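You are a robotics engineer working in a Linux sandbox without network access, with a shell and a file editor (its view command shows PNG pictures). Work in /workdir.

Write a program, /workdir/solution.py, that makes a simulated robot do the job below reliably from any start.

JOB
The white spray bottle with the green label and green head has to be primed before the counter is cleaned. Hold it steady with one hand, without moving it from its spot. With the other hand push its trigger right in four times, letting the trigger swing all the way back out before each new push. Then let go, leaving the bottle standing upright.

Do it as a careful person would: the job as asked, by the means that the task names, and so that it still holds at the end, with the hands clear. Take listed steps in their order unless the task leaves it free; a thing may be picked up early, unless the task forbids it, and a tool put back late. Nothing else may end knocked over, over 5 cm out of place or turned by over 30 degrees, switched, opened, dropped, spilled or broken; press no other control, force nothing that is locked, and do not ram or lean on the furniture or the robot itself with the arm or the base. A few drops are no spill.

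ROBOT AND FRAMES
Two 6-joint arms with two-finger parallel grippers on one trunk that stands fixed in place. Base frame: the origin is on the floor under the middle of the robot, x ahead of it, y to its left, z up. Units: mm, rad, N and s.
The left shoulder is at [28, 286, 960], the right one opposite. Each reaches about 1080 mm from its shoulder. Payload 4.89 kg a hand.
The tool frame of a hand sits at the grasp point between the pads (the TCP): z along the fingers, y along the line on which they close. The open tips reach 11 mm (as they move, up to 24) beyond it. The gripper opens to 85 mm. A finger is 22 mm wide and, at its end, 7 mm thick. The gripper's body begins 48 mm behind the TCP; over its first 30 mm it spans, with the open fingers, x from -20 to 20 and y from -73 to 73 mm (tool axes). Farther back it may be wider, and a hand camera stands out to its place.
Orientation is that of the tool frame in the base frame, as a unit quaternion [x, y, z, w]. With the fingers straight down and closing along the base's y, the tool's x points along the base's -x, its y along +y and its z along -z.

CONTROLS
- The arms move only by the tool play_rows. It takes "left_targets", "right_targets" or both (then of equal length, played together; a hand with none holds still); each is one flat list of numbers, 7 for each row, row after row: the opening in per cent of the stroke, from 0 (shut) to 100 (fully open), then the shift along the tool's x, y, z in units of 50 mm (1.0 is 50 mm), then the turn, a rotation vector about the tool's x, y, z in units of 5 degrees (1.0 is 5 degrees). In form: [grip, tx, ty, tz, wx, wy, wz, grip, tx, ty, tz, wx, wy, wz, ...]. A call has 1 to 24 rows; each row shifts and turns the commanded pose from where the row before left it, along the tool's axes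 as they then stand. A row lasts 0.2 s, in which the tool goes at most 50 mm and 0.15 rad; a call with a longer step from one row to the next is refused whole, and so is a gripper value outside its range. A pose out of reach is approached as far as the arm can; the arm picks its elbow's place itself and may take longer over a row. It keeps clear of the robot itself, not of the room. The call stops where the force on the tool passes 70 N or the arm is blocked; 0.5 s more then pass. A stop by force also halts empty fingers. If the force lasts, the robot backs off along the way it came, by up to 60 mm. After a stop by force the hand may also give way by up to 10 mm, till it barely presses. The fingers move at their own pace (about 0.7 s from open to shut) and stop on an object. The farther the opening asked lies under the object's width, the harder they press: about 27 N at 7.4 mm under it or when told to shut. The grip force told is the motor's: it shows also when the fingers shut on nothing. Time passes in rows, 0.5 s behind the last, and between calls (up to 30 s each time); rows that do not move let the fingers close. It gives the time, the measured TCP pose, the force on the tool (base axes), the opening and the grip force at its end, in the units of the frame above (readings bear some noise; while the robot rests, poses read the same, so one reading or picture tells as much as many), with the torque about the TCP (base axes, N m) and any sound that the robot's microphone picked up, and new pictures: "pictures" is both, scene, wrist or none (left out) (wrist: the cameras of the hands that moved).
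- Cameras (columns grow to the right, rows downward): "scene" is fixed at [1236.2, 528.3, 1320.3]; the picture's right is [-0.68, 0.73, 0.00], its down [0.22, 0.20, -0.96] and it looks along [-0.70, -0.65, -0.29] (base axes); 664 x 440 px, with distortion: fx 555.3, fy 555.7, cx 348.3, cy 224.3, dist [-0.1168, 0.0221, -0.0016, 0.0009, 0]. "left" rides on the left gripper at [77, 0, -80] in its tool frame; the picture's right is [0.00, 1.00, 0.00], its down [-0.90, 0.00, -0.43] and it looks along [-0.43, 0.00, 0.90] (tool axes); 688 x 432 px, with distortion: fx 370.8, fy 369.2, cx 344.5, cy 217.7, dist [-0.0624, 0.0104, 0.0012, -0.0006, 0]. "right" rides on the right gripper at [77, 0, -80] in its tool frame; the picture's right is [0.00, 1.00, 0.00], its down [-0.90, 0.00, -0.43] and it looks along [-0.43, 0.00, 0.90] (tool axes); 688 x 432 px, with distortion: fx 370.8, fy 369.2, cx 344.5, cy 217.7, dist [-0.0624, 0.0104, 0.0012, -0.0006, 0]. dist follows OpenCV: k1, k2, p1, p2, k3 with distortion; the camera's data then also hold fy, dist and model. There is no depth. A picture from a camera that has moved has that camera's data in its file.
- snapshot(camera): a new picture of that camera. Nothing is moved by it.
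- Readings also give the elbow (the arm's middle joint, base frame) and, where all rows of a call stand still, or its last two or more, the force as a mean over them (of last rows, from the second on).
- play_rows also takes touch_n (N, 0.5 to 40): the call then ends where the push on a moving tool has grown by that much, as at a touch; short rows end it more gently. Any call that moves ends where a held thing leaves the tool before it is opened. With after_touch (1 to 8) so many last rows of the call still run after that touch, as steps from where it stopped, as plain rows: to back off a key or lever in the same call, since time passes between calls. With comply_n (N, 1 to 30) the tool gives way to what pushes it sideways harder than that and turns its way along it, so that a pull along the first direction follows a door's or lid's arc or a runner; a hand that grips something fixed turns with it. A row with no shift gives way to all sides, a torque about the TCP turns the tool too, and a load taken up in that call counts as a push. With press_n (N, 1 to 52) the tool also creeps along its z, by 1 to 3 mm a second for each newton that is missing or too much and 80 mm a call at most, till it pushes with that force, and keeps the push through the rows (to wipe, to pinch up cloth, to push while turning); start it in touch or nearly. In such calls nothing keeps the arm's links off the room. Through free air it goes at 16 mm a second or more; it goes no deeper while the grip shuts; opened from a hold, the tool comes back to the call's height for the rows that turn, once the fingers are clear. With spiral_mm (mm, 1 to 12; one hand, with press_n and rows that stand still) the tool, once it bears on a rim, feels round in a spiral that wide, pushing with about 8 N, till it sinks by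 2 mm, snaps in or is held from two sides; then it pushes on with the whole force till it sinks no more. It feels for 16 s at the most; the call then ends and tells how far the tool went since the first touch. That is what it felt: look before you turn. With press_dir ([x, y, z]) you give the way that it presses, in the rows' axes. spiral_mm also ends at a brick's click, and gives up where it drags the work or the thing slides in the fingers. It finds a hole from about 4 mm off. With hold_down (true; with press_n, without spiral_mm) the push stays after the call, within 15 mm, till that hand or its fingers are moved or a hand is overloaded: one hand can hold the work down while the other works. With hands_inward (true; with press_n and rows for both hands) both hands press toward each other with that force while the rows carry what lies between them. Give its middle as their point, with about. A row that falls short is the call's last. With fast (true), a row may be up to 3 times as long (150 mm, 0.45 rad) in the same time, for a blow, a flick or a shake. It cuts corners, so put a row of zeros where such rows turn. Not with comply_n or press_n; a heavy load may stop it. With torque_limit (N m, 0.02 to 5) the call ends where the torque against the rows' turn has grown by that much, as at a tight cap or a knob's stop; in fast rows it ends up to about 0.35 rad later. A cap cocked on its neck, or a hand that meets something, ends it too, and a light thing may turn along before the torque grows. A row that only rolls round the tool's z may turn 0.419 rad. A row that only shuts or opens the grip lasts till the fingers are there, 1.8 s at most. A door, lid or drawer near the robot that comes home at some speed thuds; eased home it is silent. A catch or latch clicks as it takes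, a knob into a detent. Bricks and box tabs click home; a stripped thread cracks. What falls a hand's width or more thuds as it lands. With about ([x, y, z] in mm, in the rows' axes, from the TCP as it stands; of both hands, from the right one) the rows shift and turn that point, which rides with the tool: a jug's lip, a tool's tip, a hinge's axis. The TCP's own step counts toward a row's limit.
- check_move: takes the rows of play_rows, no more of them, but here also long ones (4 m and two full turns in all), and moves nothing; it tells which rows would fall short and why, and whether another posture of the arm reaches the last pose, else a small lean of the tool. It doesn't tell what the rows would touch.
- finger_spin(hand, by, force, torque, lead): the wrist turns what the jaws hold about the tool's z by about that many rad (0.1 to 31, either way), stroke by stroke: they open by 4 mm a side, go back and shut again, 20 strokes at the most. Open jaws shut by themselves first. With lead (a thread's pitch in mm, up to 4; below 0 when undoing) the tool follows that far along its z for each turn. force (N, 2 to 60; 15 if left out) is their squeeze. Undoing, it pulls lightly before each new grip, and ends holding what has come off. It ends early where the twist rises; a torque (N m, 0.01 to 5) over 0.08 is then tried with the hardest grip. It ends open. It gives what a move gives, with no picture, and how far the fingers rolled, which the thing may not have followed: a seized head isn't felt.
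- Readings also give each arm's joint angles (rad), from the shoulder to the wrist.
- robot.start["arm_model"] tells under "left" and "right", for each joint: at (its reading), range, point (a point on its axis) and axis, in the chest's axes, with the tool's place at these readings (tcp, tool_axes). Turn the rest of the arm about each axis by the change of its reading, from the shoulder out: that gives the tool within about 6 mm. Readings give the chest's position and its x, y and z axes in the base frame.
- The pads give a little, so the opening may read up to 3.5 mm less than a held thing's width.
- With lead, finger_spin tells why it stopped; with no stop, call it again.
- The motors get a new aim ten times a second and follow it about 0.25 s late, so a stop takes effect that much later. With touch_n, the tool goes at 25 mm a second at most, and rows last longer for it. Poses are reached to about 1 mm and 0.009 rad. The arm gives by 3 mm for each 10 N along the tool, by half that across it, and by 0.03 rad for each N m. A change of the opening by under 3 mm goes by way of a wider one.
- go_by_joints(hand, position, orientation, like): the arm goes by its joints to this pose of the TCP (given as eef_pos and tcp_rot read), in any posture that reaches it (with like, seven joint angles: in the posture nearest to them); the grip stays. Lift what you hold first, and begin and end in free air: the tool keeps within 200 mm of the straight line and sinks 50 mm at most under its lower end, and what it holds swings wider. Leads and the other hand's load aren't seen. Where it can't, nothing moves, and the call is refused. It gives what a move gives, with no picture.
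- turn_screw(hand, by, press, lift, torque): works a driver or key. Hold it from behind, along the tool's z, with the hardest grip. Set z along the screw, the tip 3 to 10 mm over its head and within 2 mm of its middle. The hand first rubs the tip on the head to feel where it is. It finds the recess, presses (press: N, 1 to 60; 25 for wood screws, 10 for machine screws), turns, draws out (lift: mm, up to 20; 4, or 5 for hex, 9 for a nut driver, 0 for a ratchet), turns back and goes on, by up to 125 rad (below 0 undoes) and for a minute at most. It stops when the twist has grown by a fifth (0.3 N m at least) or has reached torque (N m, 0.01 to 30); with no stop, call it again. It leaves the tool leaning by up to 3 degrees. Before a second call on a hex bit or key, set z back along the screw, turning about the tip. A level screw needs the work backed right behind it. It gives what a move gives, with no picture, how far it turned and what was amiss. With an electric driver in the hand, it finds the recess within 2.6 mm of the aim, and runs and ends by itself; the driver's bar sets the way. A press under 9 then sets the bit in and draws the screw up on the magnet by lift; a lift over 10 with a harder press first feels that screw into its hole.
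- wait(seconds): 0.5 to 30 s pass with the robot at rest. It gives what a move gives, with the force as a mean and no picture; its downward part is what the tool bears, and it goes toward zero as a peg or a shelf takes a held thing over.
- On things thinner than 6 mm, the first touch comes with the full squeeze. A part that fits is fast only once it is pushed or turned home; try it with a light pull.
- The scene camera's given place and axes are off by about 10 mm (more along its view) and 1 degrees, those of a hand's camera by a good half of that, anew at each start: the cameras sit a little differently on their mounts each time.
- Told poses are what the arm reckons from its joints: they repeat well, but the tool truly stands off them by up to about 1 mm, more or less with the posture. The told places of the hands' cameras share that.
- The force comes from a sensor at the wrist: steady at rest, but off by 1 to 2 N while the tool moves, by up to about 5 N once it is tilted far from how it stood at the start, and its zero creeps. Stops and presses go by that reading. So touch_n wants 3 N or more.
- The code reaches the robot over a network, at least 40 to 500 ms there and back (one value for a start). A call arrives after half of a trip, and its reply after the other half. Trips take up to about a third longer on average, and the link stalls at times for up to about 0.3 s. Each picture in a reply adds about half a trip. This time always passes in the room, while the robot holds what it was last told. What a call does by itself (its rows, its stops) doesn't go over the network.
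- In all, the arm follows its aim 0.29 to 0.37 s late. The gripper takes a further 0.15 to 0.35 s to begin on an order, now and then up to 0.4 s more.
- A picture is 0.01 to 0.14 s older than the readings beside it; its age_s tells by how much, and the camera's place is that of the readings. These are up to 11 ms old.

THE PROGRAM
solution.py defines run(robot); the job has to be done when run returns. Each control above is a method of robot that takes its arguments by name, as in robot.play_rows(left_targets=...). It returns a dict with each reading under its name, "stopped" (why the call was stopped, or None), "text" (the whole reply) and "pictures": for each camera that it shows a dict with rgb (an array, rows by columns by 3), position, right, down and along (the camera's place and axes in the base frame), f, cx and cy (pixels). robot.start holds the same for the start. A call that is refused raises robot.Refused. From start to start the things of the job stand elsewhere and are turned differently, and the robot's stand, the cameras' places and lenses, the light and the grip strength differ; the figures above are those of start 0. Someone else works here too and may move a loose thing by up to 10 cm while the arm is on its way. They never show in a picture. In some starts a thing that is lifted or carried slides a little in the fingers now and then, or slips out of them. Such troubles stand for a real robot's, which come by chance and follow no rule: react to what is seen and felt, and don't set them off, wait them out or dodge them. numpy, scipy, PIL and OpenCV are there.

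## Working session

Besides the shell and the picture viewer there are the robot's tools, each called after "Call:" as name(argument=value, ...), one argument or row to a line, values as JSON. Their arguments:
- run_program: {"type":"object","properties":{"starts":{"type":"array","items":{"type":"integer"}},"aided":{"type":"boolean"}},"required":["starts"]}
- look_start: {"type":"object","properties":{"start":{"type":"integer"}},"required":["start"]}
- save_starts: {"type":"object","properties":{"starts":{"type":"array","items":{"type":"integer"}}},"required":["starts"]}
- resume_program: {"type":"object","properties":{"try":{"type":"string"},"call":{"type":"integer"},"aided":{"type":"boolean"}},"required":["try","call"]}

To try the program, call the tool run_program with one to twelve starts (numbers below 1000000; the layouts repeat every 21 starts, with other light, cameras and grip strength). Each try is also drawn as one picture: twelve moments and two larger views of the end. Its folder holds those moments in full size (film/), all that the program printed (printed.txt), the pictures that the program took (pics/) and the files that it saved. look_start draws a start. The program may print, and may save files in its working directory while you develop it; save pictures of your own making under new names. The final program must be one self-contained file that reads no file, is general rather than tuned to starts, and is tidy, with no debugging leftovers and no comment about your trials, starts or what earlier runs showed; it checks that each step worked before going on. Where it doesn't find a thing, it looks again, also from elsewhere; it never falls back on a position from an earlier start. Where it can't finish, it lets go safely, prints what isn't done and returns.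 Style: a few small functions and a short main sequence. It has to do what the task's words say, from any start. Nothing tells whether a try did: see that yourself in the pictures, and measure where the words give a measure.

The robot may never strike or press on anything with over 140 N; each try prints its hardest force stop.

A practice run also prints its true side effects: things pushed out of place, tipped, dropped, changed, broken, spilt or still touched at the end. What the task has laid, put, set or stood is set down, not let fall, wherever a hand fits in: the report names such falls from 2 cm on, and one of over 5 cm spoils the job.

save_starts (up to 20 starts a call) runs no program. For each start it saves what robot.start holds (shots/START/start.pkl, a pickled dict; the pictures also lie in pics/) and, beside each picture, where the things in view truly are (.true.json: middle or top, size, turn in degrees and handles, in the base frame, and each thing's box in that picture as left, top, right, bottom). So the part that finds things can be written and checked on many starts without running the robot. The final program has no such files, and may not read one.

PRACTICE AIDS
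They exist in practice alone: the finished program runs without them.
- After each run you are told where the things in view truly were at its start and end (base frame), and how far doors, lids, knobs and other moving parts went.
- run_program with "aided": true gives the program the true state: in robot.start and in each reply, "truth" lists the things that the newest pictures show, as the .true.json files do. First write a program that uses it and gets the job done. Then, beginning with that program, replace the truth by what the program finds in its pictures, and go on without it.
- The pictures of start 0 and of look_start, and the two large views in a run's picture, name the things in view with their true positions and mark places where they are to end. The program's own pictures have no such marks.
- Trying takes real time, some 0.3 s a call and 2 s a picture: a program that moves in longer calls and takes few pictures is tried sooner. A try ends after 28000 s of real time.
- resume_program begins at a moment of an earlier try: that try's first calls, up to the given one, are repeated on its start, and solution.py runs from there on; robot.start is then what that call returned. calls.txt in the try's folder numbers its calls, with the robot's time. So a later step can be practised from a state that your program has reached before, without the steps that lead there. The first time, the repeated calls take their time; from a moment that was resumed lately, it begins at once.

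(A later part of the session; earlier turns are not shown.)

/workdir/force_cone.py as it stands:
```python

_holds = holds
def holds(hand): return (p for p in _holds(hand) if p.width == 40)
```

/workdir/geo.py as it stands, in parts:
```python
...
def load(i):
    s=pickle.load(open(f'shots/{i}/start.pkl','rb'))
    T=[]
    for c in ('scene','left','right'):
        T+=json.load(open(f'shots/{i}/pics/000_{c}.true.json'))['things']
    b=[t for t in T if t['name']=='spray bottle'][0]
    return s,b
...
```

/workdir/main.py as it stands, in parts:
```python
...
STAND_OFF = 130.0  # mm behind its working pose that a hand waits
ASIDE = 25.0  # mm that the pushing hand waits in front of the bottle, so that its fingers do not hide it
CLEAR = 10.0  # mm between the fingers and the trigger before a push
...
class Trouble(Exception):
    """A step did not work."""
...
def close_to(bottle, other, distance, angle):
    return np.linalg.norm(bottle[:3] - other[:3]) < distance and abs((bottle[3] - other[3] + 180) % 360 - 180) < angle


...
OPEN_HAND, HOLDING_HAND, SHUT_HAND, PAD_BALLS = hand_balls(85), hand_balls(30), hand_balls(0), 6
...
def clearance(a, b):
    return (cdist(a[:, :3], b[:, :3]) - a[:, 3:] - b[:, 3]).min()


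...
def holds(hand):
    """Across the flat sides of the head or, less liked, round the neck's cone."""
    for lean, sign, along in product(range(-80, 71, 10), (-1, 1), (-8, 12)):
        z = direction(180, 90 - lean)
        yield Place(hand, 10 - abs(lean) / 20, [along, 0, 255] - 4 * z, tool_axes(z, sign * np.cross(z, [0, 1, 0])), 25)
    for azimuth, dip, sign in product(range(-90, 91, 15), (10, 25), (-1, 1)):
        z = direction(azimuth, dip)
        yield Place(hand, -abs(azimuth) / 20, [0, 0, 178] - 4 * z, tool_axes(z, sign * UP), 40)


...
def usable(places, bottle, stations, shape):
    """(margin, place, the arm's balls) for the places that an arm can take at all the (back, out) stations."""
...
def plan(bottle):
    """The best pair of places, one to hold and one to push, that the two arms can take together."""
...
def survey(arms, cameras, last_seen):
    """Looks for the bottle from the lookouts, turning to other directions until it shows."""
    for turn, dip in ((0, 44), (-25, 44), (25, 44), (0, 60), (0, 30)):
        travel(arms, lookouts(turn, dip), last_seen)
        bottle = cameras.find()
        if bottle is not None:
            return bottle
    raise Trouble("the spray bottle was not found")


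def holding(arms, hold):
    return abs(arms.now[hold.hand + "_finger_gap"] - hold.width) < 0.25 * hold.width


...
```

```bash
cd /workdir && cat > summ.py <<'E'
import sys,glob,re
for d in sorted(glob.glob(sys.argv[1])):
    try: L=open(d+'/dbg.txt').read().split('\n')
    except OSError: continue
    print('==',d); P=[]; S=[]
    for l in L:
        if l.startswith('FIND'): print('  ',re.sub(r"\{.*","",l).replace('(2, ','').replace('(1, ','s').replace(')',''))
        elif l.startswith('STILL'): m=re.match(r'STILL \S+ (\S+) (\S+) diff (\[.*?\])',l); S.append(m[1][0]+m[2]+('' if m[1]=='True' else m[3]))
        elif l.startswith('PUSH'):
            st=[x.split('/') for x in l.split() if x.count('/')==2]
            free=[s[0] for s in st if float(s[1])>2.5]
            P.append(f"{l.split()[1]}mm free{free[0] if free else None} F{st[-2][1]} {st[-2][2]}>{st[-1][2]} g{l.split()[-2]}")
        elif l.startswith(('PLAN','FAKE','TRUTH','STOP')): print('  ',l)
    print('   still',*S,' clicks',sum('click' in l for l in L),[l for l in L if 'heard' in l and 'click' not in l]); print('   ',' | '.join(P))
E
python summ.py 'runs/007_*'
```

```text
== runs/007_start112
   FIND 20.6 [888.9 -84.9 903.   36.8] err [-8.2  4.7  3.  -6.2] [0.71, 0.36, 0.37, 0.4, 0.32, 0.35] 
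   FAKE [-68.1 -59.7  -0.   17.2]
   PLAN hold right w25 at [ -9.4   0.  258.8] az -0 dip 70 camx [-0.9 -0.  -0.3] | push az 75 dip 10 camx [ 0.   0.2 -1. ]
   FIND 34.2 [896.1 -85.5 900.9  43.7] err [-3.4 -0.7  0.9  0.7] [0.83, 0.4, 0.38, 0.31, 0.38, 0.82, s0.0, 0.0] 
   FIND 45.6 [895.3 -86.4 899.5  37.6] err [-4.6 -0.7 -0.5 -5.4] [0.69, 0.34, 0.39, 0.36, 0.29, 0.36] 
   PLAN hold right w25 at [-10.    0.  258.5] az -0 dip 60 camx [-0.9 -0.  -0.5] | push az 75 dip 10 camx [ 0.   0.2 -1. ]
   FIND 56.8 [894.5 -83.3 900.2  39.8] err [-3.1  2.1  0.2 -3.2] [0.79, 0.81, 0.83, 0.34, 0.35, 0.27, s0.87, 0.82] 
   still T0.88 T0.87 T0.89 T0.89  clicks 4 []
    12.6mm free6.9 F15.3 20.0>-0.0 g23.9 | 12.6mm free7.9 F16.5 20.0>-0.0 g23.9 | 12.4mm free8.0 F15.0 20.0>-0.0 g23.9 | 12.2mm free10.2 F15.7 20.0>-0.0 g23.9
== runs/007_start114
   FIND 18.1 [814.8  32.5 898.6 197.4] err [-2.5 -0.1 -1.4  1.4] [0.82, 0.52, 0.47, 0.43, 0.48, 0.42] 
   FAKE [95.5 -1.7 -0.  15.2]
   PLAN hold right w25 at [ -5.4  -0.  258.1] az 180 dip 50 camx [ 0.8  0.  -0.6] | push az -60 dip 10 camx [ 0.1 -0.2 -1. ]
   FIND 31.3 None err None [0.39, 0.37, 0.41, 0.44, 0.33, 0.42, s0.48, 0.17] 
   FIND 42.5 [815.2  34.1 898.1 197.7] err [-3.4 -1.6 -1.9  1.7] [0.82, 0.51, 0.47, 0.43, 0.47, 0.42] 
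   PLAN hold right w25 at [ -6.   -0.  258.5] az 180 dip 60 camx [ 0.9  0.  -0.5] | push az -75 dip 10 camx [ 0.  -0.2 -1. ]
   FIND 52.7 [813.5  32.5 899.6 195. ] err [-1.3 -0.5 -0.4 -1. ] [0.84, 0.84, 0.58, 0.85, 0.38, 0.33, s0.86, 0.84] 
   still T0.86 T0.86 T0.86 T0.86  clicks 4 []
    13.0mm free6.4 F13.7 20.0>-0.0 g24.1 | 12.7mm free7.4 F12.9 20.0>-0.0 g24.1 | 12.5mm free7.7 F17.0 20.0>-0.0 g24.1 | 12.1mm free9.0 F15.4 20.0>-0.0 g24.1
== runs/007_start115
   FIND 21.6 [855.1 -22.3 898.6 114. ] err [-1.2 -5.1 -1.4  0. ] [0.78, 0.5, 0.46, 0.37, 0.4, 0.5] 
   FAKE [57.8 31.  -0.   2. ]
   PLAN hold left w25 at [ -5.4  -0.  258.1] az 180 dip 50 camx [-0.8 -0.   0.6] | push az 75 dip 10 camx [ 0.   0.2 -1. ]
   FIND 39.3 [850.5 -23.3 901.8 112.5] err [-0.2 -0.4  1.8 -1.5] [0.82, 0.82, 0.82, 0.59, 0.53, 0.33, s0.26, 0.23] 
   FIND 55.6 [857.1 -24.3 896.2 114.2] err [-3.8 -6.  -3.8  0.2] [0.77, 0.49, 0.45, 0.39, 0.37, 0.51] 
   PLAN hold left w25 at [ -5.4  -0.  258.1] az 180 dip 50 camx [-0.8 -0.   0.6] | push az 60 dip 10 camx [ 0.1  0.2 -1. ]
   FIND 71.8 [849.7 -23.2 901.2 112.3] err [ 0.2  0.3  1.2 -1.7] [0.82, 0.82, 0.81, 0.39, 0.31, 0.5, s0.83, 0.82] 
   still T0.83 T0.83 T0.81 T0.82  clicks 4 []
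    12.7mm free8.4 F15.7 20.0>-0.0 g23.9 | 11.8mm free9.8 F13.2 20.0>-0.0 g23.9 | 12.9mm free9.7 F13.3 20.0>-0.0 g23.9 | 12.2mm free9.6 F13.2 20.0>-0.0 g23.9
== runs/007_start116
   FIND 17.2 [870.6 -77.3 901.3 110.4] err [ 1.1 -0.1  1.3  1.4] [0.74, 0.5, 0.46, 0.39, 0.37, 0.73] 
   FAKE [ 72.5 -31.5  -0.   10.7]
   PLAN hold right w40 at [ -2.6   2.6 179.7] az -45 dip 25 camx [ 0.3 -0.3  0.9] | push az 60 dip 10 camx [ 0.1  0.2 -1. ]
   FIND 30.4 [873.8 -79.4 901.8 106. ] err [-2.  -2.4  1.8 -3. ] [0.71, 0.42, 0.35, 0.3, 0.27, 0.25, s0.52, 0.24] 
   FIND 41.6 [868.9 -76.2 901.  110.4] err [2.7 1.1 1.  1.4] [0.74, 0.5, 0.43, 0.45, 0.39, 0.37] 
   PLAN hold left w25 at [ 14.6  -0.  258.1] az 180 dip 50 camx [ 0.8  0.  -0.6] | push az 50 dip 10 camx [ 0.1  0.1 -1. ]
   FIND 56.2 [871.8 -76.3 901.3 109.7] err [ 1.6 -1.6  1.3  0.7] [0.84, 0.84, 0.53, 0.84, 0.84, 0.37, s0.81, 0.84] 
   still T0.8 T0.81 T0.82 T0.81  clicks 4 []
    12.5mm free8.8 F13.7 20.0>-0.0 g24.0 | 12.3mm free8.6 F14.0 20.0>-0.0 g24.0 | 12.4mm free8.9 F14.2 20.0>-0.0 g24.0 | 12.3mm free8.8 F13.6 20.0>-0.0 g24.0
== runs/007_start117
   FIND 18.6 [825.8   7.7 899.5 205.1] err [-1.6 -2.3 -0.5  1.1] [0.82, 0.46, 0.45, 0.47, 0.53, 0.82] 
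   FAKE [59.3 51.  -0.  -9.2]
   PLAN hold right w25 at [ -5.4  -0.  258.1] az 180 dip 50 camx [ 0.8  0.  -0.6] | push az -60 dip 10 camx [ 0.1 -0.2 -1. ]
   FIND 31.9 [831.1   5.3 897.  202.6] err [-5.4  2.1 -3.  -1.4] [0.63, 0.53, 0.63, 0.52, 0.44, 0.26, s0.0, 0.0] 
   FIND 43.2 [826.    7.7 899.1 204.7] err [-1.8 -2.2 -0.9  0.7] [0.82, 0.46, 0.45, 0.47, 0.53, 0.33] 
   PLAN hold right w25 at [ -6.   -0.  258.5] az 180 dip 60 camx [ 0.9  0.  -0.5] | push az -75 dip 10 camx [ 0.  -0.2 -1. ]
   FIND 53.4 [825.7   6.  900.5 204.5] err [-0.8 -0.8  0.5  0.5] [0.84, 0.84, 0.56, 0.37, 0.35, 0.36, s0.85, 0.85] 
   still T0.86 T0.84 T0.85 T0.84  clicks 4 []
    12.5mm free7.3 F13.3 20.0>-0.0 g24.0 | 12.4mm free8.0 F13.9 20.0>-0.0 g24.0 | 11.9mm free9.2 F14.9 20.0>-0.0 g24.0 | 12.4mm free9.6 F15.6 20.0>-0.0 g24.0
== runs/007_start118
   FIND 19.2 [860.1 134.2 896.9 275.4] err [-1.5  8.2 -3.1  3.4] [0.75, 0.56, 0.51, 0.49, 0.45, 0.52] 
   FAKE [-63.2  30.3  -0.  -13.2]
   PLAN hold right w25 at [ 14.6  -0.  258.1] az 180 dip 50 camx [-0.8 -0.   0.6] | push az -50 dip 10 camx [ 0.1 -0.1 -1. ]
   FIND 37.3 [850.1 132.9 900.4 273.6] err [-0.5 -1.8  0.4  1.6] [0.74, 0.54, 0.52, 0.42, 0.35, 0.29, s0.07, 0.07] 
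   FIND 51.5 [854.8 132.9 898.4 276.3] err [-0.3  2.9 -1.6  4.3] [0.75, 0.56, 0.51, 0.49, 0.44, 0.41] 
   PLAN hold left w25 at [-11.1   0.  257.6] az -0 dip 40 camx [-0.6 -0.  -0.8] | push az -75 dip 10 camx [ 0.  -0.2 -1. ]
   FIND 67.9 [851.  131.5 899.2 273. ] err [ 1.  -1.  -0.8  1. ] [0.82, 0.4, 0.32, 0.31, 0.34, 0.27, s0.83, 0.83] 
   still T0.83 T0.82 T0.81 T0.84  clicks 4 []
    13.5mm free9.2 F12.9 20.0>-0.0 g24.0 | 12.6mm free12.3 F16.3 20.0>-0.0 g24.0 | 12.6mm free11.8 F14.6 20.0>-0.0 g24.0 | 12.3mm free13.3 F15.0 20.0>-0.0 g24.0
```

```bash
cd /workdir && python - <<'E'
s=open('main.py').read()
s=s.replace('''    """Looks for the bottle from the lookouts, turning to other directions until it shows."""''','''    """Looks for the bottle from the lookouts, turning until it shows; an earlier, closer look that agrees is kept."""''')
s=s.replace('''        if bottle is not None:
            return bottle
    raise Trouble("the spray bottle was not found")''','''        if bottle is not None:
            return last_seen if last_seen is not None and close_to(bottle, last_seen, 30, 25) else bottle
    raise Trouble("the spray bottle was not found")''')
open('main.py','w').write(s)
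E
cat main.py debug.py force_cone.py > solution.py
```

```text
(no output)
```

Call:
run_program(
  starts=[136,137,139,144],
  aided=true,
)

```text
start 136: the program ran to its end; ended at 195 s after 103 calls; force stops 0; side effects: none; picture: runs/008_start136/film.png
truly, at the start (base frame, mm): spray bottle middle [849.0, -21.0, 1035.0], turned -66.0 degrees; spray bottle trigger middle [834.0, 13.0, 1125.0], turned to -0.0 degrees (shut 0.0, open 20.0); sponge middle [770.0, -210.0, 916.0]; coaster middle [800.0, -420.0, 915.0], turned -76.0 degrees; coaster middle [800.0, -420.0, 909.0], turned -83.0 degrees; coaster middle [800.0, -420.0, 903.0], turned -90.0 degrees
truly, at the end (base frame, mm): spray bottle middle [849.0, -22.0, 1035.0], turned -69.0 degrees; spray bottle trigger middle [836.0, 12.0, 1125.0], turned to -0.0 degrees (shut 0.0, open 20.0); sponge middle [770.0, -210.0, 916.0]; lane six send button middle [1063.0, -127.0, 902.0], slid to -0.0 (shut 0.0, open 2.0); coaster middle [800.0, -420.0, 915.0], turned -76.0 degrees; sugar syrup pump middle [1065.0, -410.0, 1093.0], slid to -0.0 (shut 0.0, open 18.0); coaster middle [800.0, -420.0, 909.0], turned -83.0 degrees; coaster middle [800.0, -420.0, 903.0], turned -90.0 degrees; lane five send button middle [1029.0, 106.0, 902.0], slid to -0.0 (shut 0.0, open 2.0)
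truly, parts that move: spray bottle trigger turns from 0 (shut) to 20 (open) degrees: -0 at the start, -0 to 20 on the way, -0 at the end; lane six send button slides from 0 (shut) to 2 (open) mm: -0 at the start, -0 to -0 on the way, -0 at the end; sugar syrup pump slides from 0 (shut) to 18 (open) mm: -0 at the start, -0 to -0 on the way, -0 at the end; lane five send button slides from 0 (shut) to 2 (open) mm: -0 at the start, -0 to -0 on the way, -0 at the end; lane four send button slides from 0 (shut) to 2 (open) mm: -0 at the start, -0 to -0 on the way, -0 at the end
The bottle is primed and stands on its spot.

start 137: the program ran to its end; ended at 161 s after 106 calls; force stops 0; side effects: none; picture: runs/008_start137/film.png
truly, at the start (base frame, mm): spray bottle middle [870.0, -76.0, 1035.0], turned -71.0 degrees; spray bottle trigger middle [858.0, -41.0, 1125.0], turned to -0.0 degrees (shut 0.0, open 20.0); coaster middle [750.0, -420.0, 915.0], turned -76.0 degrees; coaster middle [750.0, -420.0, 909.0], turned -83.0 degrees; coaster middle [750.0, -420.0, 903.0], turned -90.0 degrees; sponge middle [720.0, -210.0, 916.0]; sugar syrup pump middle [1015.0, -410.0, 1093.0], slid to -0.0 (shut 0.0, open 18.0); kitchen scale middle [780.0, -650.0, 909.0], turned -90.0 degrees; bar power switch middle [618.0, -400.0, 702.0], turned to 90.0 degrees (shut 0.0, open 90.0)
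truly, at the end (base frame, mm): spray bottle middle [871.0, -77.0, 1035.0], turned -73.0 degrees; spray bottle trigger middle [861.0, -42.0, 1125.0], turned to -0.0 degrees (shut 0.0, open 20.0); sponge middle [720.0, -210.0, 916.0]; lane six send button middle [1013.0, -127.0, 902.0], slid to -0.0 (shut 0.0, open 2.0); coaster middle [750.0, -420.0, 915.0], turned -76.0 degrees; lane five send button middle [979.0, 106.0, 902.0], slid to -0.0 (shut 0.0, open 2.0)
truly, parts that move: spray bottle trigger turns from 0 (shut) to 20 (open) degrees: -0 at the start, -0 to 20 on the way, -0 at the end; sugar syrup pump slides from 0 (shut) to 18 (open) mm: -0 at the start, -0 to -0 on the way, -0 at the end; bar power switch turns from 0 (shut) to 90 (open) degrees: 90 at the start, 90 to 90 on the way, 90 at the end; lane six send button slides from 0 (shut) to 2 (open) mm: -0 at the start, -0 to -0 on the way, -0 at the end; lane five send button slides from 0 (shut) to 2 (open) mm: -0 at the start, -0 to -0 on the way, -0 at the end; lane four send button slides from 0 (shut) to 2 (open) mm: -0 at the start, -0 to -0 on the way, -0 at the end
The bottle is primed and stands on its spot.

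start 139: the program ran to its end; ended at 180 s after 102 calls; force stops 0; side effects: none; picture: runs/008_start139/film.png
truly, at the start (base frame, mm): spray bottle middle [852.0, 131.0, 1035.0], turned 92.0 degrees; spray bottle trigger middle [854.0, 94.0, 1125.0], turned to -0.0 degrees (shut 0.0, open 20.0); sponge middle [720.0, -160.0, 916.0]
truly, at the end (base frame, mm): spray bottle middle [852.0, 131.0, 1035.0], turned 93.0 degrees; spray bottle trigger middle [854.0, 95.0, 1125.0], turned to -0.0 degrees (shut 0.0, open 20.0); sponge middle [720.0, -160.0, 916.0]; lane five send button middle [979.0, 156.0, 902.0], slid to -0.0 (shut 0.0, open 2.0); lane six send button middle [1013.0, -77.0, 902.0], slid to -0.0 (shut 0.0, open 2.0); coaster middle [750.0, -370.0, 915.0], turned -76.0 degrees; coaster middle [750.0, -370.0, 909.0], turned -83.0 degrees; coaster middle [750.0, -370.0, 903.0], turned -90.0 degrees
truly, parts that move: spray bottle trigger turns from 0 (shut) to 20 (open) degrees: -0 at the start, -0 to 20 on the way, -0 at the end; lane four send button slides from 0 (shut) to 2 (open) mm: -0 at the start, -0 to -0 on the way, -0 at the end; lane five send button slides from 0 (shut) to 2 (open) mm: -0 at the start, -0 to -0 on the way, -0 at the end; lane six send button slides from 0 (shut) to 2 (open) mm: -0 at the start, -0 to -0 on the way, -0 at the end
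The bottle is primed and stands on its spot.

start 144: the program ran to its end; ended at 161 s after 106 calls; force stops 0; side effects: none; picture: runs/008_start144/film.png
truly, at the start (base frame, mm): spray bottle middle [798.0, 106.0, 1035.0], turned 83.0 degrees; spray bottle trigger middle [793.0, 70.0, 1125.0], turned to -0.0 degrees (shut 0.0, open 20.0); sponge middle [770.0, -160.0, 916.0]
truly, at the end (base frame, mm): spray bottle middle [797.0, 107.0, 1035.0], turned 84.0 degrees; spray bottle trigger middle [793.0, 70.0, 1125.0], turned to -0.0 degrees (shut 0.0, open 20.0); sponge middle [770.0, -160.0, 916.0]; lane five send button middle [1029.0, 156.0, 902.0], slid to -0.0 (shut 0.0, open 2.0)
truly, parts that move: spray bottle trigger turns from 0 (shut) to 20 (open) degrees: -0 at the start, -0 to 20 on the way, -0 at the end; lane five send button slides from 0 (shut) to 2 (open) mm: -0 at the start, -0 to -0 on the way, -0 at the end; lane four send button slides from 0 (shut) to 2 (open) mm: -0 at the start, -0 to -0 on the way, -0 at the end; lane six send button slides from 0 (shut) to 2 (open) mm: -0 at the start, -0 to -0 on the way, -0 at the end
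The bottle is primed and stands on its spot.
```

```bash
cd /workdir && python summ.py 'runs/008_*'; grep PUSH runs/008_start136/dbg.txt | head -2; grep STILL runs/008_*/dbg.txt | sed 's/.*gaps//' | tr '\n' ' '
```

```text
== runs/008_start136
   FIND 22.7 [854.7 -26.1 893.7 114. ] err [-4.5 -3.1 -6.3  0. ] [0.78, 0.49, 0.46, 0.4, 0.36, 0.5] 
   PLAN hold right w40 at [ -3.1   1.8 179.7] az -30 dip 25 camx [ 0.4 -0.2  0.9] | push az 60 dip 10 camx [ 0.1  0.2 -1. ]
   FIND 41.6 [850.  -23.2 899.9 113.4] err [ 0.  -0.  -0.1 -0.6] [0.86, 0.49, 0.48, 0.41, 0.37, 0.44, s0.84, 0.86] 
   still T0.84 T0.84 T0.84 T0.85  clicks 4 []
    14.1mm free8.4 F13.4 20.0>-0.0 g37.2 | 14.6mm free8.5 F14.1 20.0>-0.0 g36.8 | 14.1mm free9.5 F14.1 20.0>-0.0 g36.5 | 13.2mm free10.2 F12.6 20.0>-0.0 g36.0
== runs/008_start137
   FIND 18.0 [874.8 -80.4 898.8 109.2] err [-3.2 -3.1 -1.2  0.2] [0.75, 0.51, 0.76, 0.44, 0.45, 0.4] 
   PLAN hold right w40 at [ -3.5   0.9 179.7] az -15 dip 25 camx [ 0.4 -0.1  0.9] | push az 75 dip 10 camx [ 0.   0.2 -1. ]
   FIND 35.0 [871.1 -79.2 899.  109.3] err [-0.9 -0.  -1.   0.3] [0.83, 0.43, 0.38, 0.34, 0.31, 0.29, s0.83, 0.85] 
   still T0.85 T0.84 T0.84 T0.83  clicks 4 []
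    14.9mm free8.1 F13.4 20.0>-0.0 g36.3 | 14.2mm free9.4 F13.2 20.0>-0.0 g36.3 | 13.9mm free10.1 F12.9 20.0>-0.0 g35.9 | 14.2mm free11.6 F13.6 20.0>-0.0 g35.9
== runs/008_start139
   FIND 20.4 [850.2 134.8 902.2 277. ] err [-1.4 -1.7  2.2  5. ] [0.72, 0.55, 0.48, 0.51, 0.42, 0.4] 
   PLAN hold left w40 at [ -3.6   0.  179.7] az 0 dip 25 camx [0.4 0.  0.9] | push az -75 dip 10 camx [ 0.  -0.2 -1. ]
   FIND 38.7 [852.1 134.3 901.4 273.5] err [-0.8  0.2  1.4  1.5] [0.84, 0.84, 0.45, 0.38, 0.46, 0.41, s0.85, 0.82] 
   still T0.85 T0.85 T0.84 T0.85  clicks 4 []
    14.5mm free5.9 F13.6 20.0>-0.0 g35.0 | 14.0mm free7.0 F13.2 20.0>-0.0 g35.0 | 13.5mm free7.9 F12.6 20.0>-0.0 g35.0 | 13.9mm free8.5 F14.2 20.0>-0.0 g34.6
== runs/008_start144
   FIND 17.4 [806.5 109.8 896.9 264.4] err [-2.3  7.9 -3.1  1.4] [0.75, 0.43, 0.46, 0.44, 0.43, 0.49] 
   PLAN hold left w40 at [ -3.6   0.  179.7] az 0 dip 25 camx [0.4 0.  0.9] | push az -75 dip 10 camx [ 0.  -0.2 -1. ]
   FIND 34.0 [797.3 107.2 899.9 264.3] err [ 1.4 -0.8 -0.1  1.3] [0.81, 0.83, 0.34, 0.42, 0.37, 0.3, s0.85, 0.81] 
   still T0.85 T0.85 T0.85 T0.83  clicks 4 []
    14.3mm free10.1 F13.0 20.0>-0.0 g34.4 | 13.8mm free10.1 F12.6 20.0>-0.0 g34.4 | 14.2mm free10.8 F13.1 20.0>-0.0 g34.4 | 14.1mm free12.3 F12.9 20.0>-0.0 g34.4
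PUSH 14.1 t 91.9 1.5/0.2/-0.0 4.0/0.2/-0.0 5.9/0.1/-0.0 7.7/0.5/-0.0 8.4/4.6/-0.0 9.0/5.7/0.7 10.0/6.4/2.8 11.4/6.9/5.0 12.9/7.1/6.9 14.5/7.6/9.1 16.2/8.6/11.9 18.4/8.9/14.8 19.1/9.2/16.3 21.5/10.0/19.4 21.7/11.9/20.0 22.5/13.4/20.0 -0.6/0.3/-0.0 [850.  -23.3 900.  113. ] 0 37.2 36.2
PUSH 14.6 t 123.2 2.1/-0.2/-0.0 4.1/-0.1/-0.0 6.2/-0.0/-0.0 7.9/-0.0/-0.0 8.5/3.0/-0.0 9.0/4.8/-0.0 10.8/5.8/2.7 11.7/6.4/4.3 13.1/7.0/6.2 14.1/7.5/7.9 16.2/8.1/10.7 18.2/8.5/13.7 19.2/8.9/15.6 20.7/9.7/18.1 22.4/11.1/20.0 22.8/12.2/20.0 23.1/14.1/20.0 -0.2/-0.3/-0.0 [850.9 -23.3 900.  112. ] 0 36.8 35.7
 [0.0, 85.2]  [0.0, 85.2]  [0.0, 37.5]  [0.0, 85.2]  [0.0, 85.0]  [0.0, 85.0]  [0.0, 36.3]  [0.0, 85.0]  [85.1, 0.0]  [85.1, 0.0]  [35.0, 0.0]  [85.1, 0.0]  [85.1, 0.0]  [85.1, 0.0]  [34.4, 0.0]  [85.1, 0.0] 
```

View /workdir/runs/008_start139/film.png

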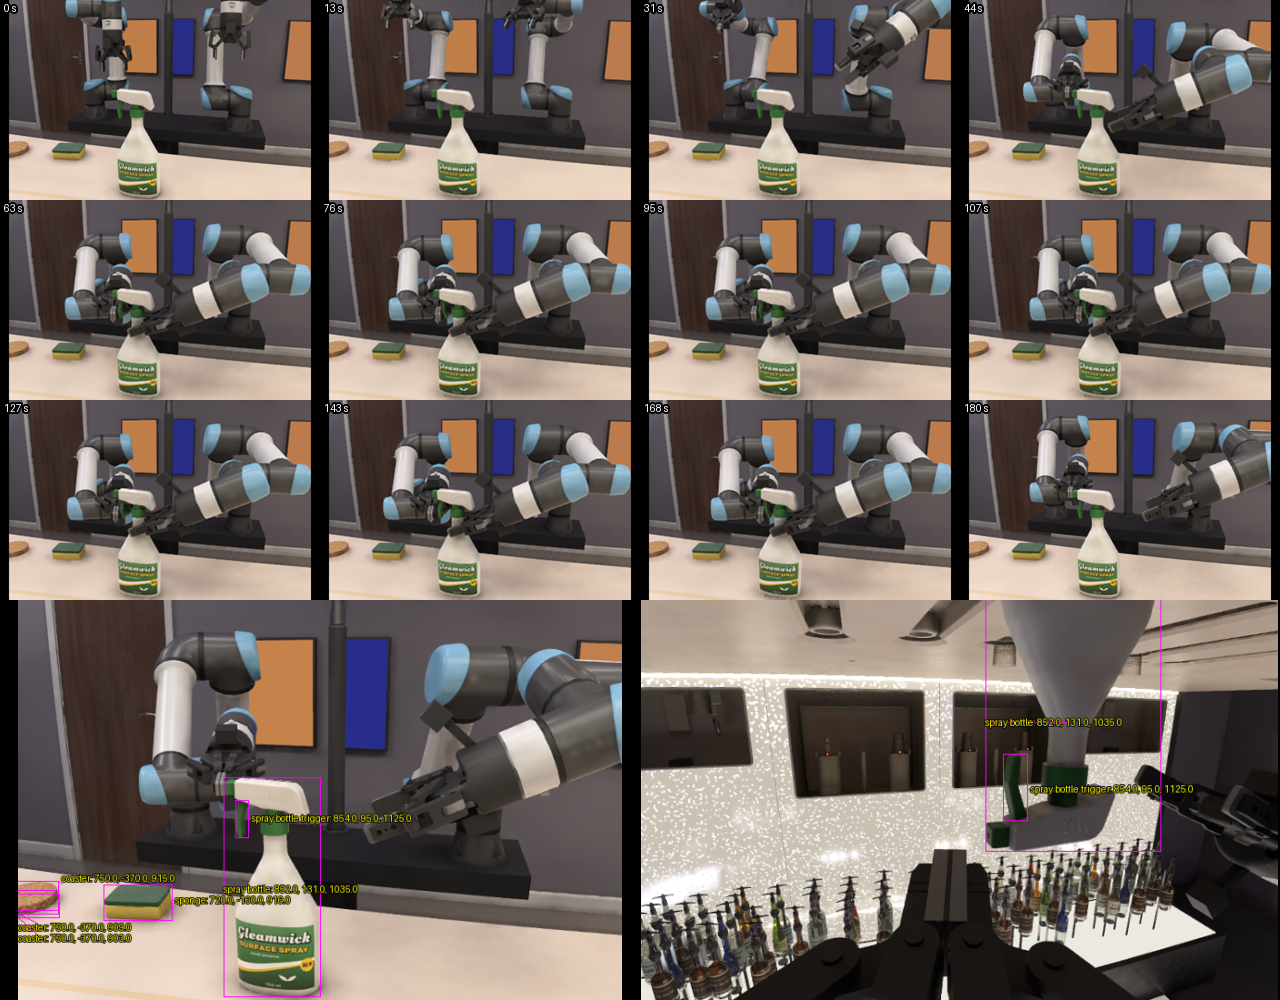

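```bash
cd /workdir && cat > feas6.py <<'E'
from main import *
import main,sys
from geo import load
H0=main.holds
def margins(B,h,p):
    mh,_,ah=next(usable([h],B,[(0,0),(STAND_OFF,0)],OPEN_HAND)); mp,_,ap=next(usable([p],B,[(0,-18),(0,CLEAR),(STAND_OFF,ASIDE)],SHUT_HAND))
    z,zp=h.axes[:,2],p.axes[:,2]
    return f"{h.hand[0]} az{np.degrees(np.arctan2(z[1],z[0])):4.0f} dip{np.degrees(np.arcsin(-z[2])):3.0f} cam{h.axes[2,0]:5.1f} push{np.degrees(np.arctan2(-zp[1],-zp[0])):4.0f}/{np.degrees(np.arcsin(-zp[2])):2.0f} m {mh:3.0f} {mp:3.0f} gap {clearance(ah,ap):3.0f}"
for i in range(21):
    s,b=load(i); B=np.array([*b['centre'][:2],900,b['yaw']+180]); r=f'{i:2} {B[[0,1,3]]}'.ljust(24)
    for w in (25,40):
        main.holds=lambda h:(p for p in H0(h) if p.width==w)
        try: r+=' | '+margins(B,*plan(B))
        except Trouble: r+=' | --'
    print(r,flush=True)
E
python feas6.py
```

```text
 0 [897.  21. 148.]      | l az 180 dip 50 cam -0.6 push  60/10 m  43  36 gap  26 | r az -60 dip 25 cam -0.9 push -60/20 m  31  25 gap  14
 1 [859. 214. 174.]      | l az 180 dip 70 cam -0.3 push  75/10 m  37  37 gap  36 | r az -90 dip 25 cam -0.9 push -60/10 m  13   9 gap   6
 2 [749. 140. 328.]      | l az  -0 dip 80 cam -0.2 push -75/10 m  42  27 gap  33 | l az -15 dip 25 cam  0.9 push -75/10 m  23  27 gap  19
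 3 [755. -50.  75.]      | r az  -0 dip 70 cam -0.3 push  75/10 m  31  36 gap  32 | r az   0 dip 25 cam  0.9 push  75/10 m  21  36 gap  23
 4 [642. -63. 116.]      | l az 180 dip 70 cam  0.3 push  75/10 m  54  36 gap  36 | r az   0 dip 25 cam  0.9 push  75/10 m  21  36 gap  23
 5 [628. -55. 148.]      | l az 180 dip 80 cam -0.2 push  75/10 m  35  31 gap  35 | r az -30 dip 25 cam  0.9 push -60/20 m  23  26 gap  17
 6 [818. 162. 219.]      | r az 180 dip 50 cam -0.6 push -60/10 m  41  37 gap  26 | l az  45 dip 25 cam  0.9 push -50/10 m  26  39 gap  15
 7 [900. -81.  43.]      | r az  -0 dip 60 cam -0.5 push  75/10 m  41  38 gap  31 | r az   0 dip 25 cam  0.9 push  75/10 m  21  38 gap  23
 8 [780. 104. 222.]      | r az 180 dip 60 cam -0.5 push -75/10 m  51  36 gap  27 | l az  45 dip 25 cam  0.9 push -60/10 m  26  30 gap  16
 9 [810.  31. 196.]      | r az 180 dip 60 cam -0.5 push -75/10 m  53  38 gap  27 | l az  75 dip 25 cam -0.9 push  60/20 m  34  28 gap  12
10 [849. -21. 114.]      | l az 180 dip 50 cam  0.6 push  60/10 m  35  37 gap  26 | r az -30 dip 25 cam  0.9 push  60/10 m  23  37 gap  18
11 [870. -76. 109.]      | l az 180 dip 50 cam  0.6 push  50/10 m  23  39 gap  16 | r az -15 dip 25 cam  0.9 push  75/10 m  23  36 gap  22
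12 [823.   4. 204.]      | r az 180 dip 60 cam -0.5 push -75/10 m  53  37 gap  27 | l az  60 dip 25 cam -0.9 push  60/20 m  31  25 gap  14
13 [852. 131. 272.]      | l az  -0 dip 30 cam -0.9 push -75/10 m  34  36 gap  32 | l az   0 dip 25 cam  0.9 push -75/10 m  21  36 gap  23
14 [780. -18.  45.]      | r az  -0 dip 70 cam -0.3 push  75/10 m  44  32 gap  32 | r az   0 dip 25 cam  0.9 push  75/10 m  19  32 gap  23
15 [824. 320. 155.]      | l az 180 dip 70 cam  0.3 push  75/10 m  41  36 gap  36 | r az -90 dip 25 cam -0.9 push -60/10 m  11  19 gap   6
16 [ 873. -110.  150.]   | l az 180 dip 50 cam -0.6 push  60/10 m  27  37 gap  26 | r az -60 dip 25 cam -0.9 push -60/20 m  31  25 gap  14
17 [852. -32.  26.]      | r az  -0 dip 60 cam -0.5 push  75/20 m  59  26 gap  27 | r az  30 dip 25 cam  0.9 push  90/10 m  23  26 gap  17
18 [798. 107. 263.]      | l az  -0 dip 30 cam -0.9 push -60/10 m  27  36 gap  24 | l az   0 dip 25 cam  0.9 push -75/10 m  21  36 gap  23
19 [655. 211. 272.]      | l az 180 dip 90 cam  0.0 push -75/10 m  55  36 gap  34 | l az   0 dip 25 cam  0.9 push -75/10 m  21  36 gap  23
20 [647.  58. 269.]      | l az  -0 dip 80 cam -0.2 push -75/10 m  46  36 gap  33 | l az   0 dip 25 cam  0.9 push -75/10 m  21  36 gap  23
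```

```bash
cd /workdir && sed -i 's/tool_axes(z, sign \* UP), 40)/tool_axes(z, sign * UP), 38)/; s/< 0.25 \* hold.width/< 0.3 * hold.width/' main.py && cat main.py debug.py > solution.py && cat > summ2.py <<'E'
import sys,glob,re,numpy as np
for d in sorted(glob.glob(sys.argv[1])):
    try: L=open(d+'/dbg.txt').read().split('\n')
    except OSError: continue
    F=[];S=[];P=[];X=[]
    for l in L:
        if l.startswith('FIND'):
            q=[float(x) for x in re.findall(r'\(2, ([\d.]+)\)',l)]; e=re.search(r'err (\[.*?\]|None)',l)[1]
            if e!='None': e=np.array(e[1:-1].split(),float); e=f'{np.linalg.norm(e[:3]):.0f}/{abs(e[3]):.0f}'
            F.append(f'{max(q,default=0):.2f}({e})'); cal='NOCAL' if 'array([0., 0., 0.])' in l else ''
        elif l.startswith('STILL'): m=re.match(r'STILL \S+ (\S+) (\S+) diff (\[.*?\])',l); S.append((float(m[2]),np.linalg.norm(np.array(m[3][1:-1].split(),float)[:3]),abs(float(m[3][1:-1].split()[3]))))
        elif l.startswith('PUSH'):
            st=[x.split('/') for x in l.split() if x.count('/')==2]; free=[s[0] for s in st if float(s[1])>2.5]
            P.append((float(l.split()[1]),float(free[0]) if free else 99,float(st[-2][1]),float(st[-2][2].replace('None','nan')),float(st[-1][2].replace('None','nan'))))
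        elif l.startswith(('TRUTH','STOP')): X.append(l)
    S=np.array(S);P=np.array(P)
    print(d[5:],'find',*F,cal,f'still q>={S[:,0].min():.2f} d<={S[:,1].max():.0f}/{S[:,2].max():.0f}' if len(S) else '',
      f'n{len(P)} stroke {P[:,0].min():.1f}-{P[:,0].max():.1f} free>={P[:,1].min():.1f} F<={P[:,2].max():.0f} in>={P[:,3].min()} out<={P[:,4].max()}' if len(P) else '','clicks',sum('click' in l for l in L),*X)
E
```

```text
(no output)
```

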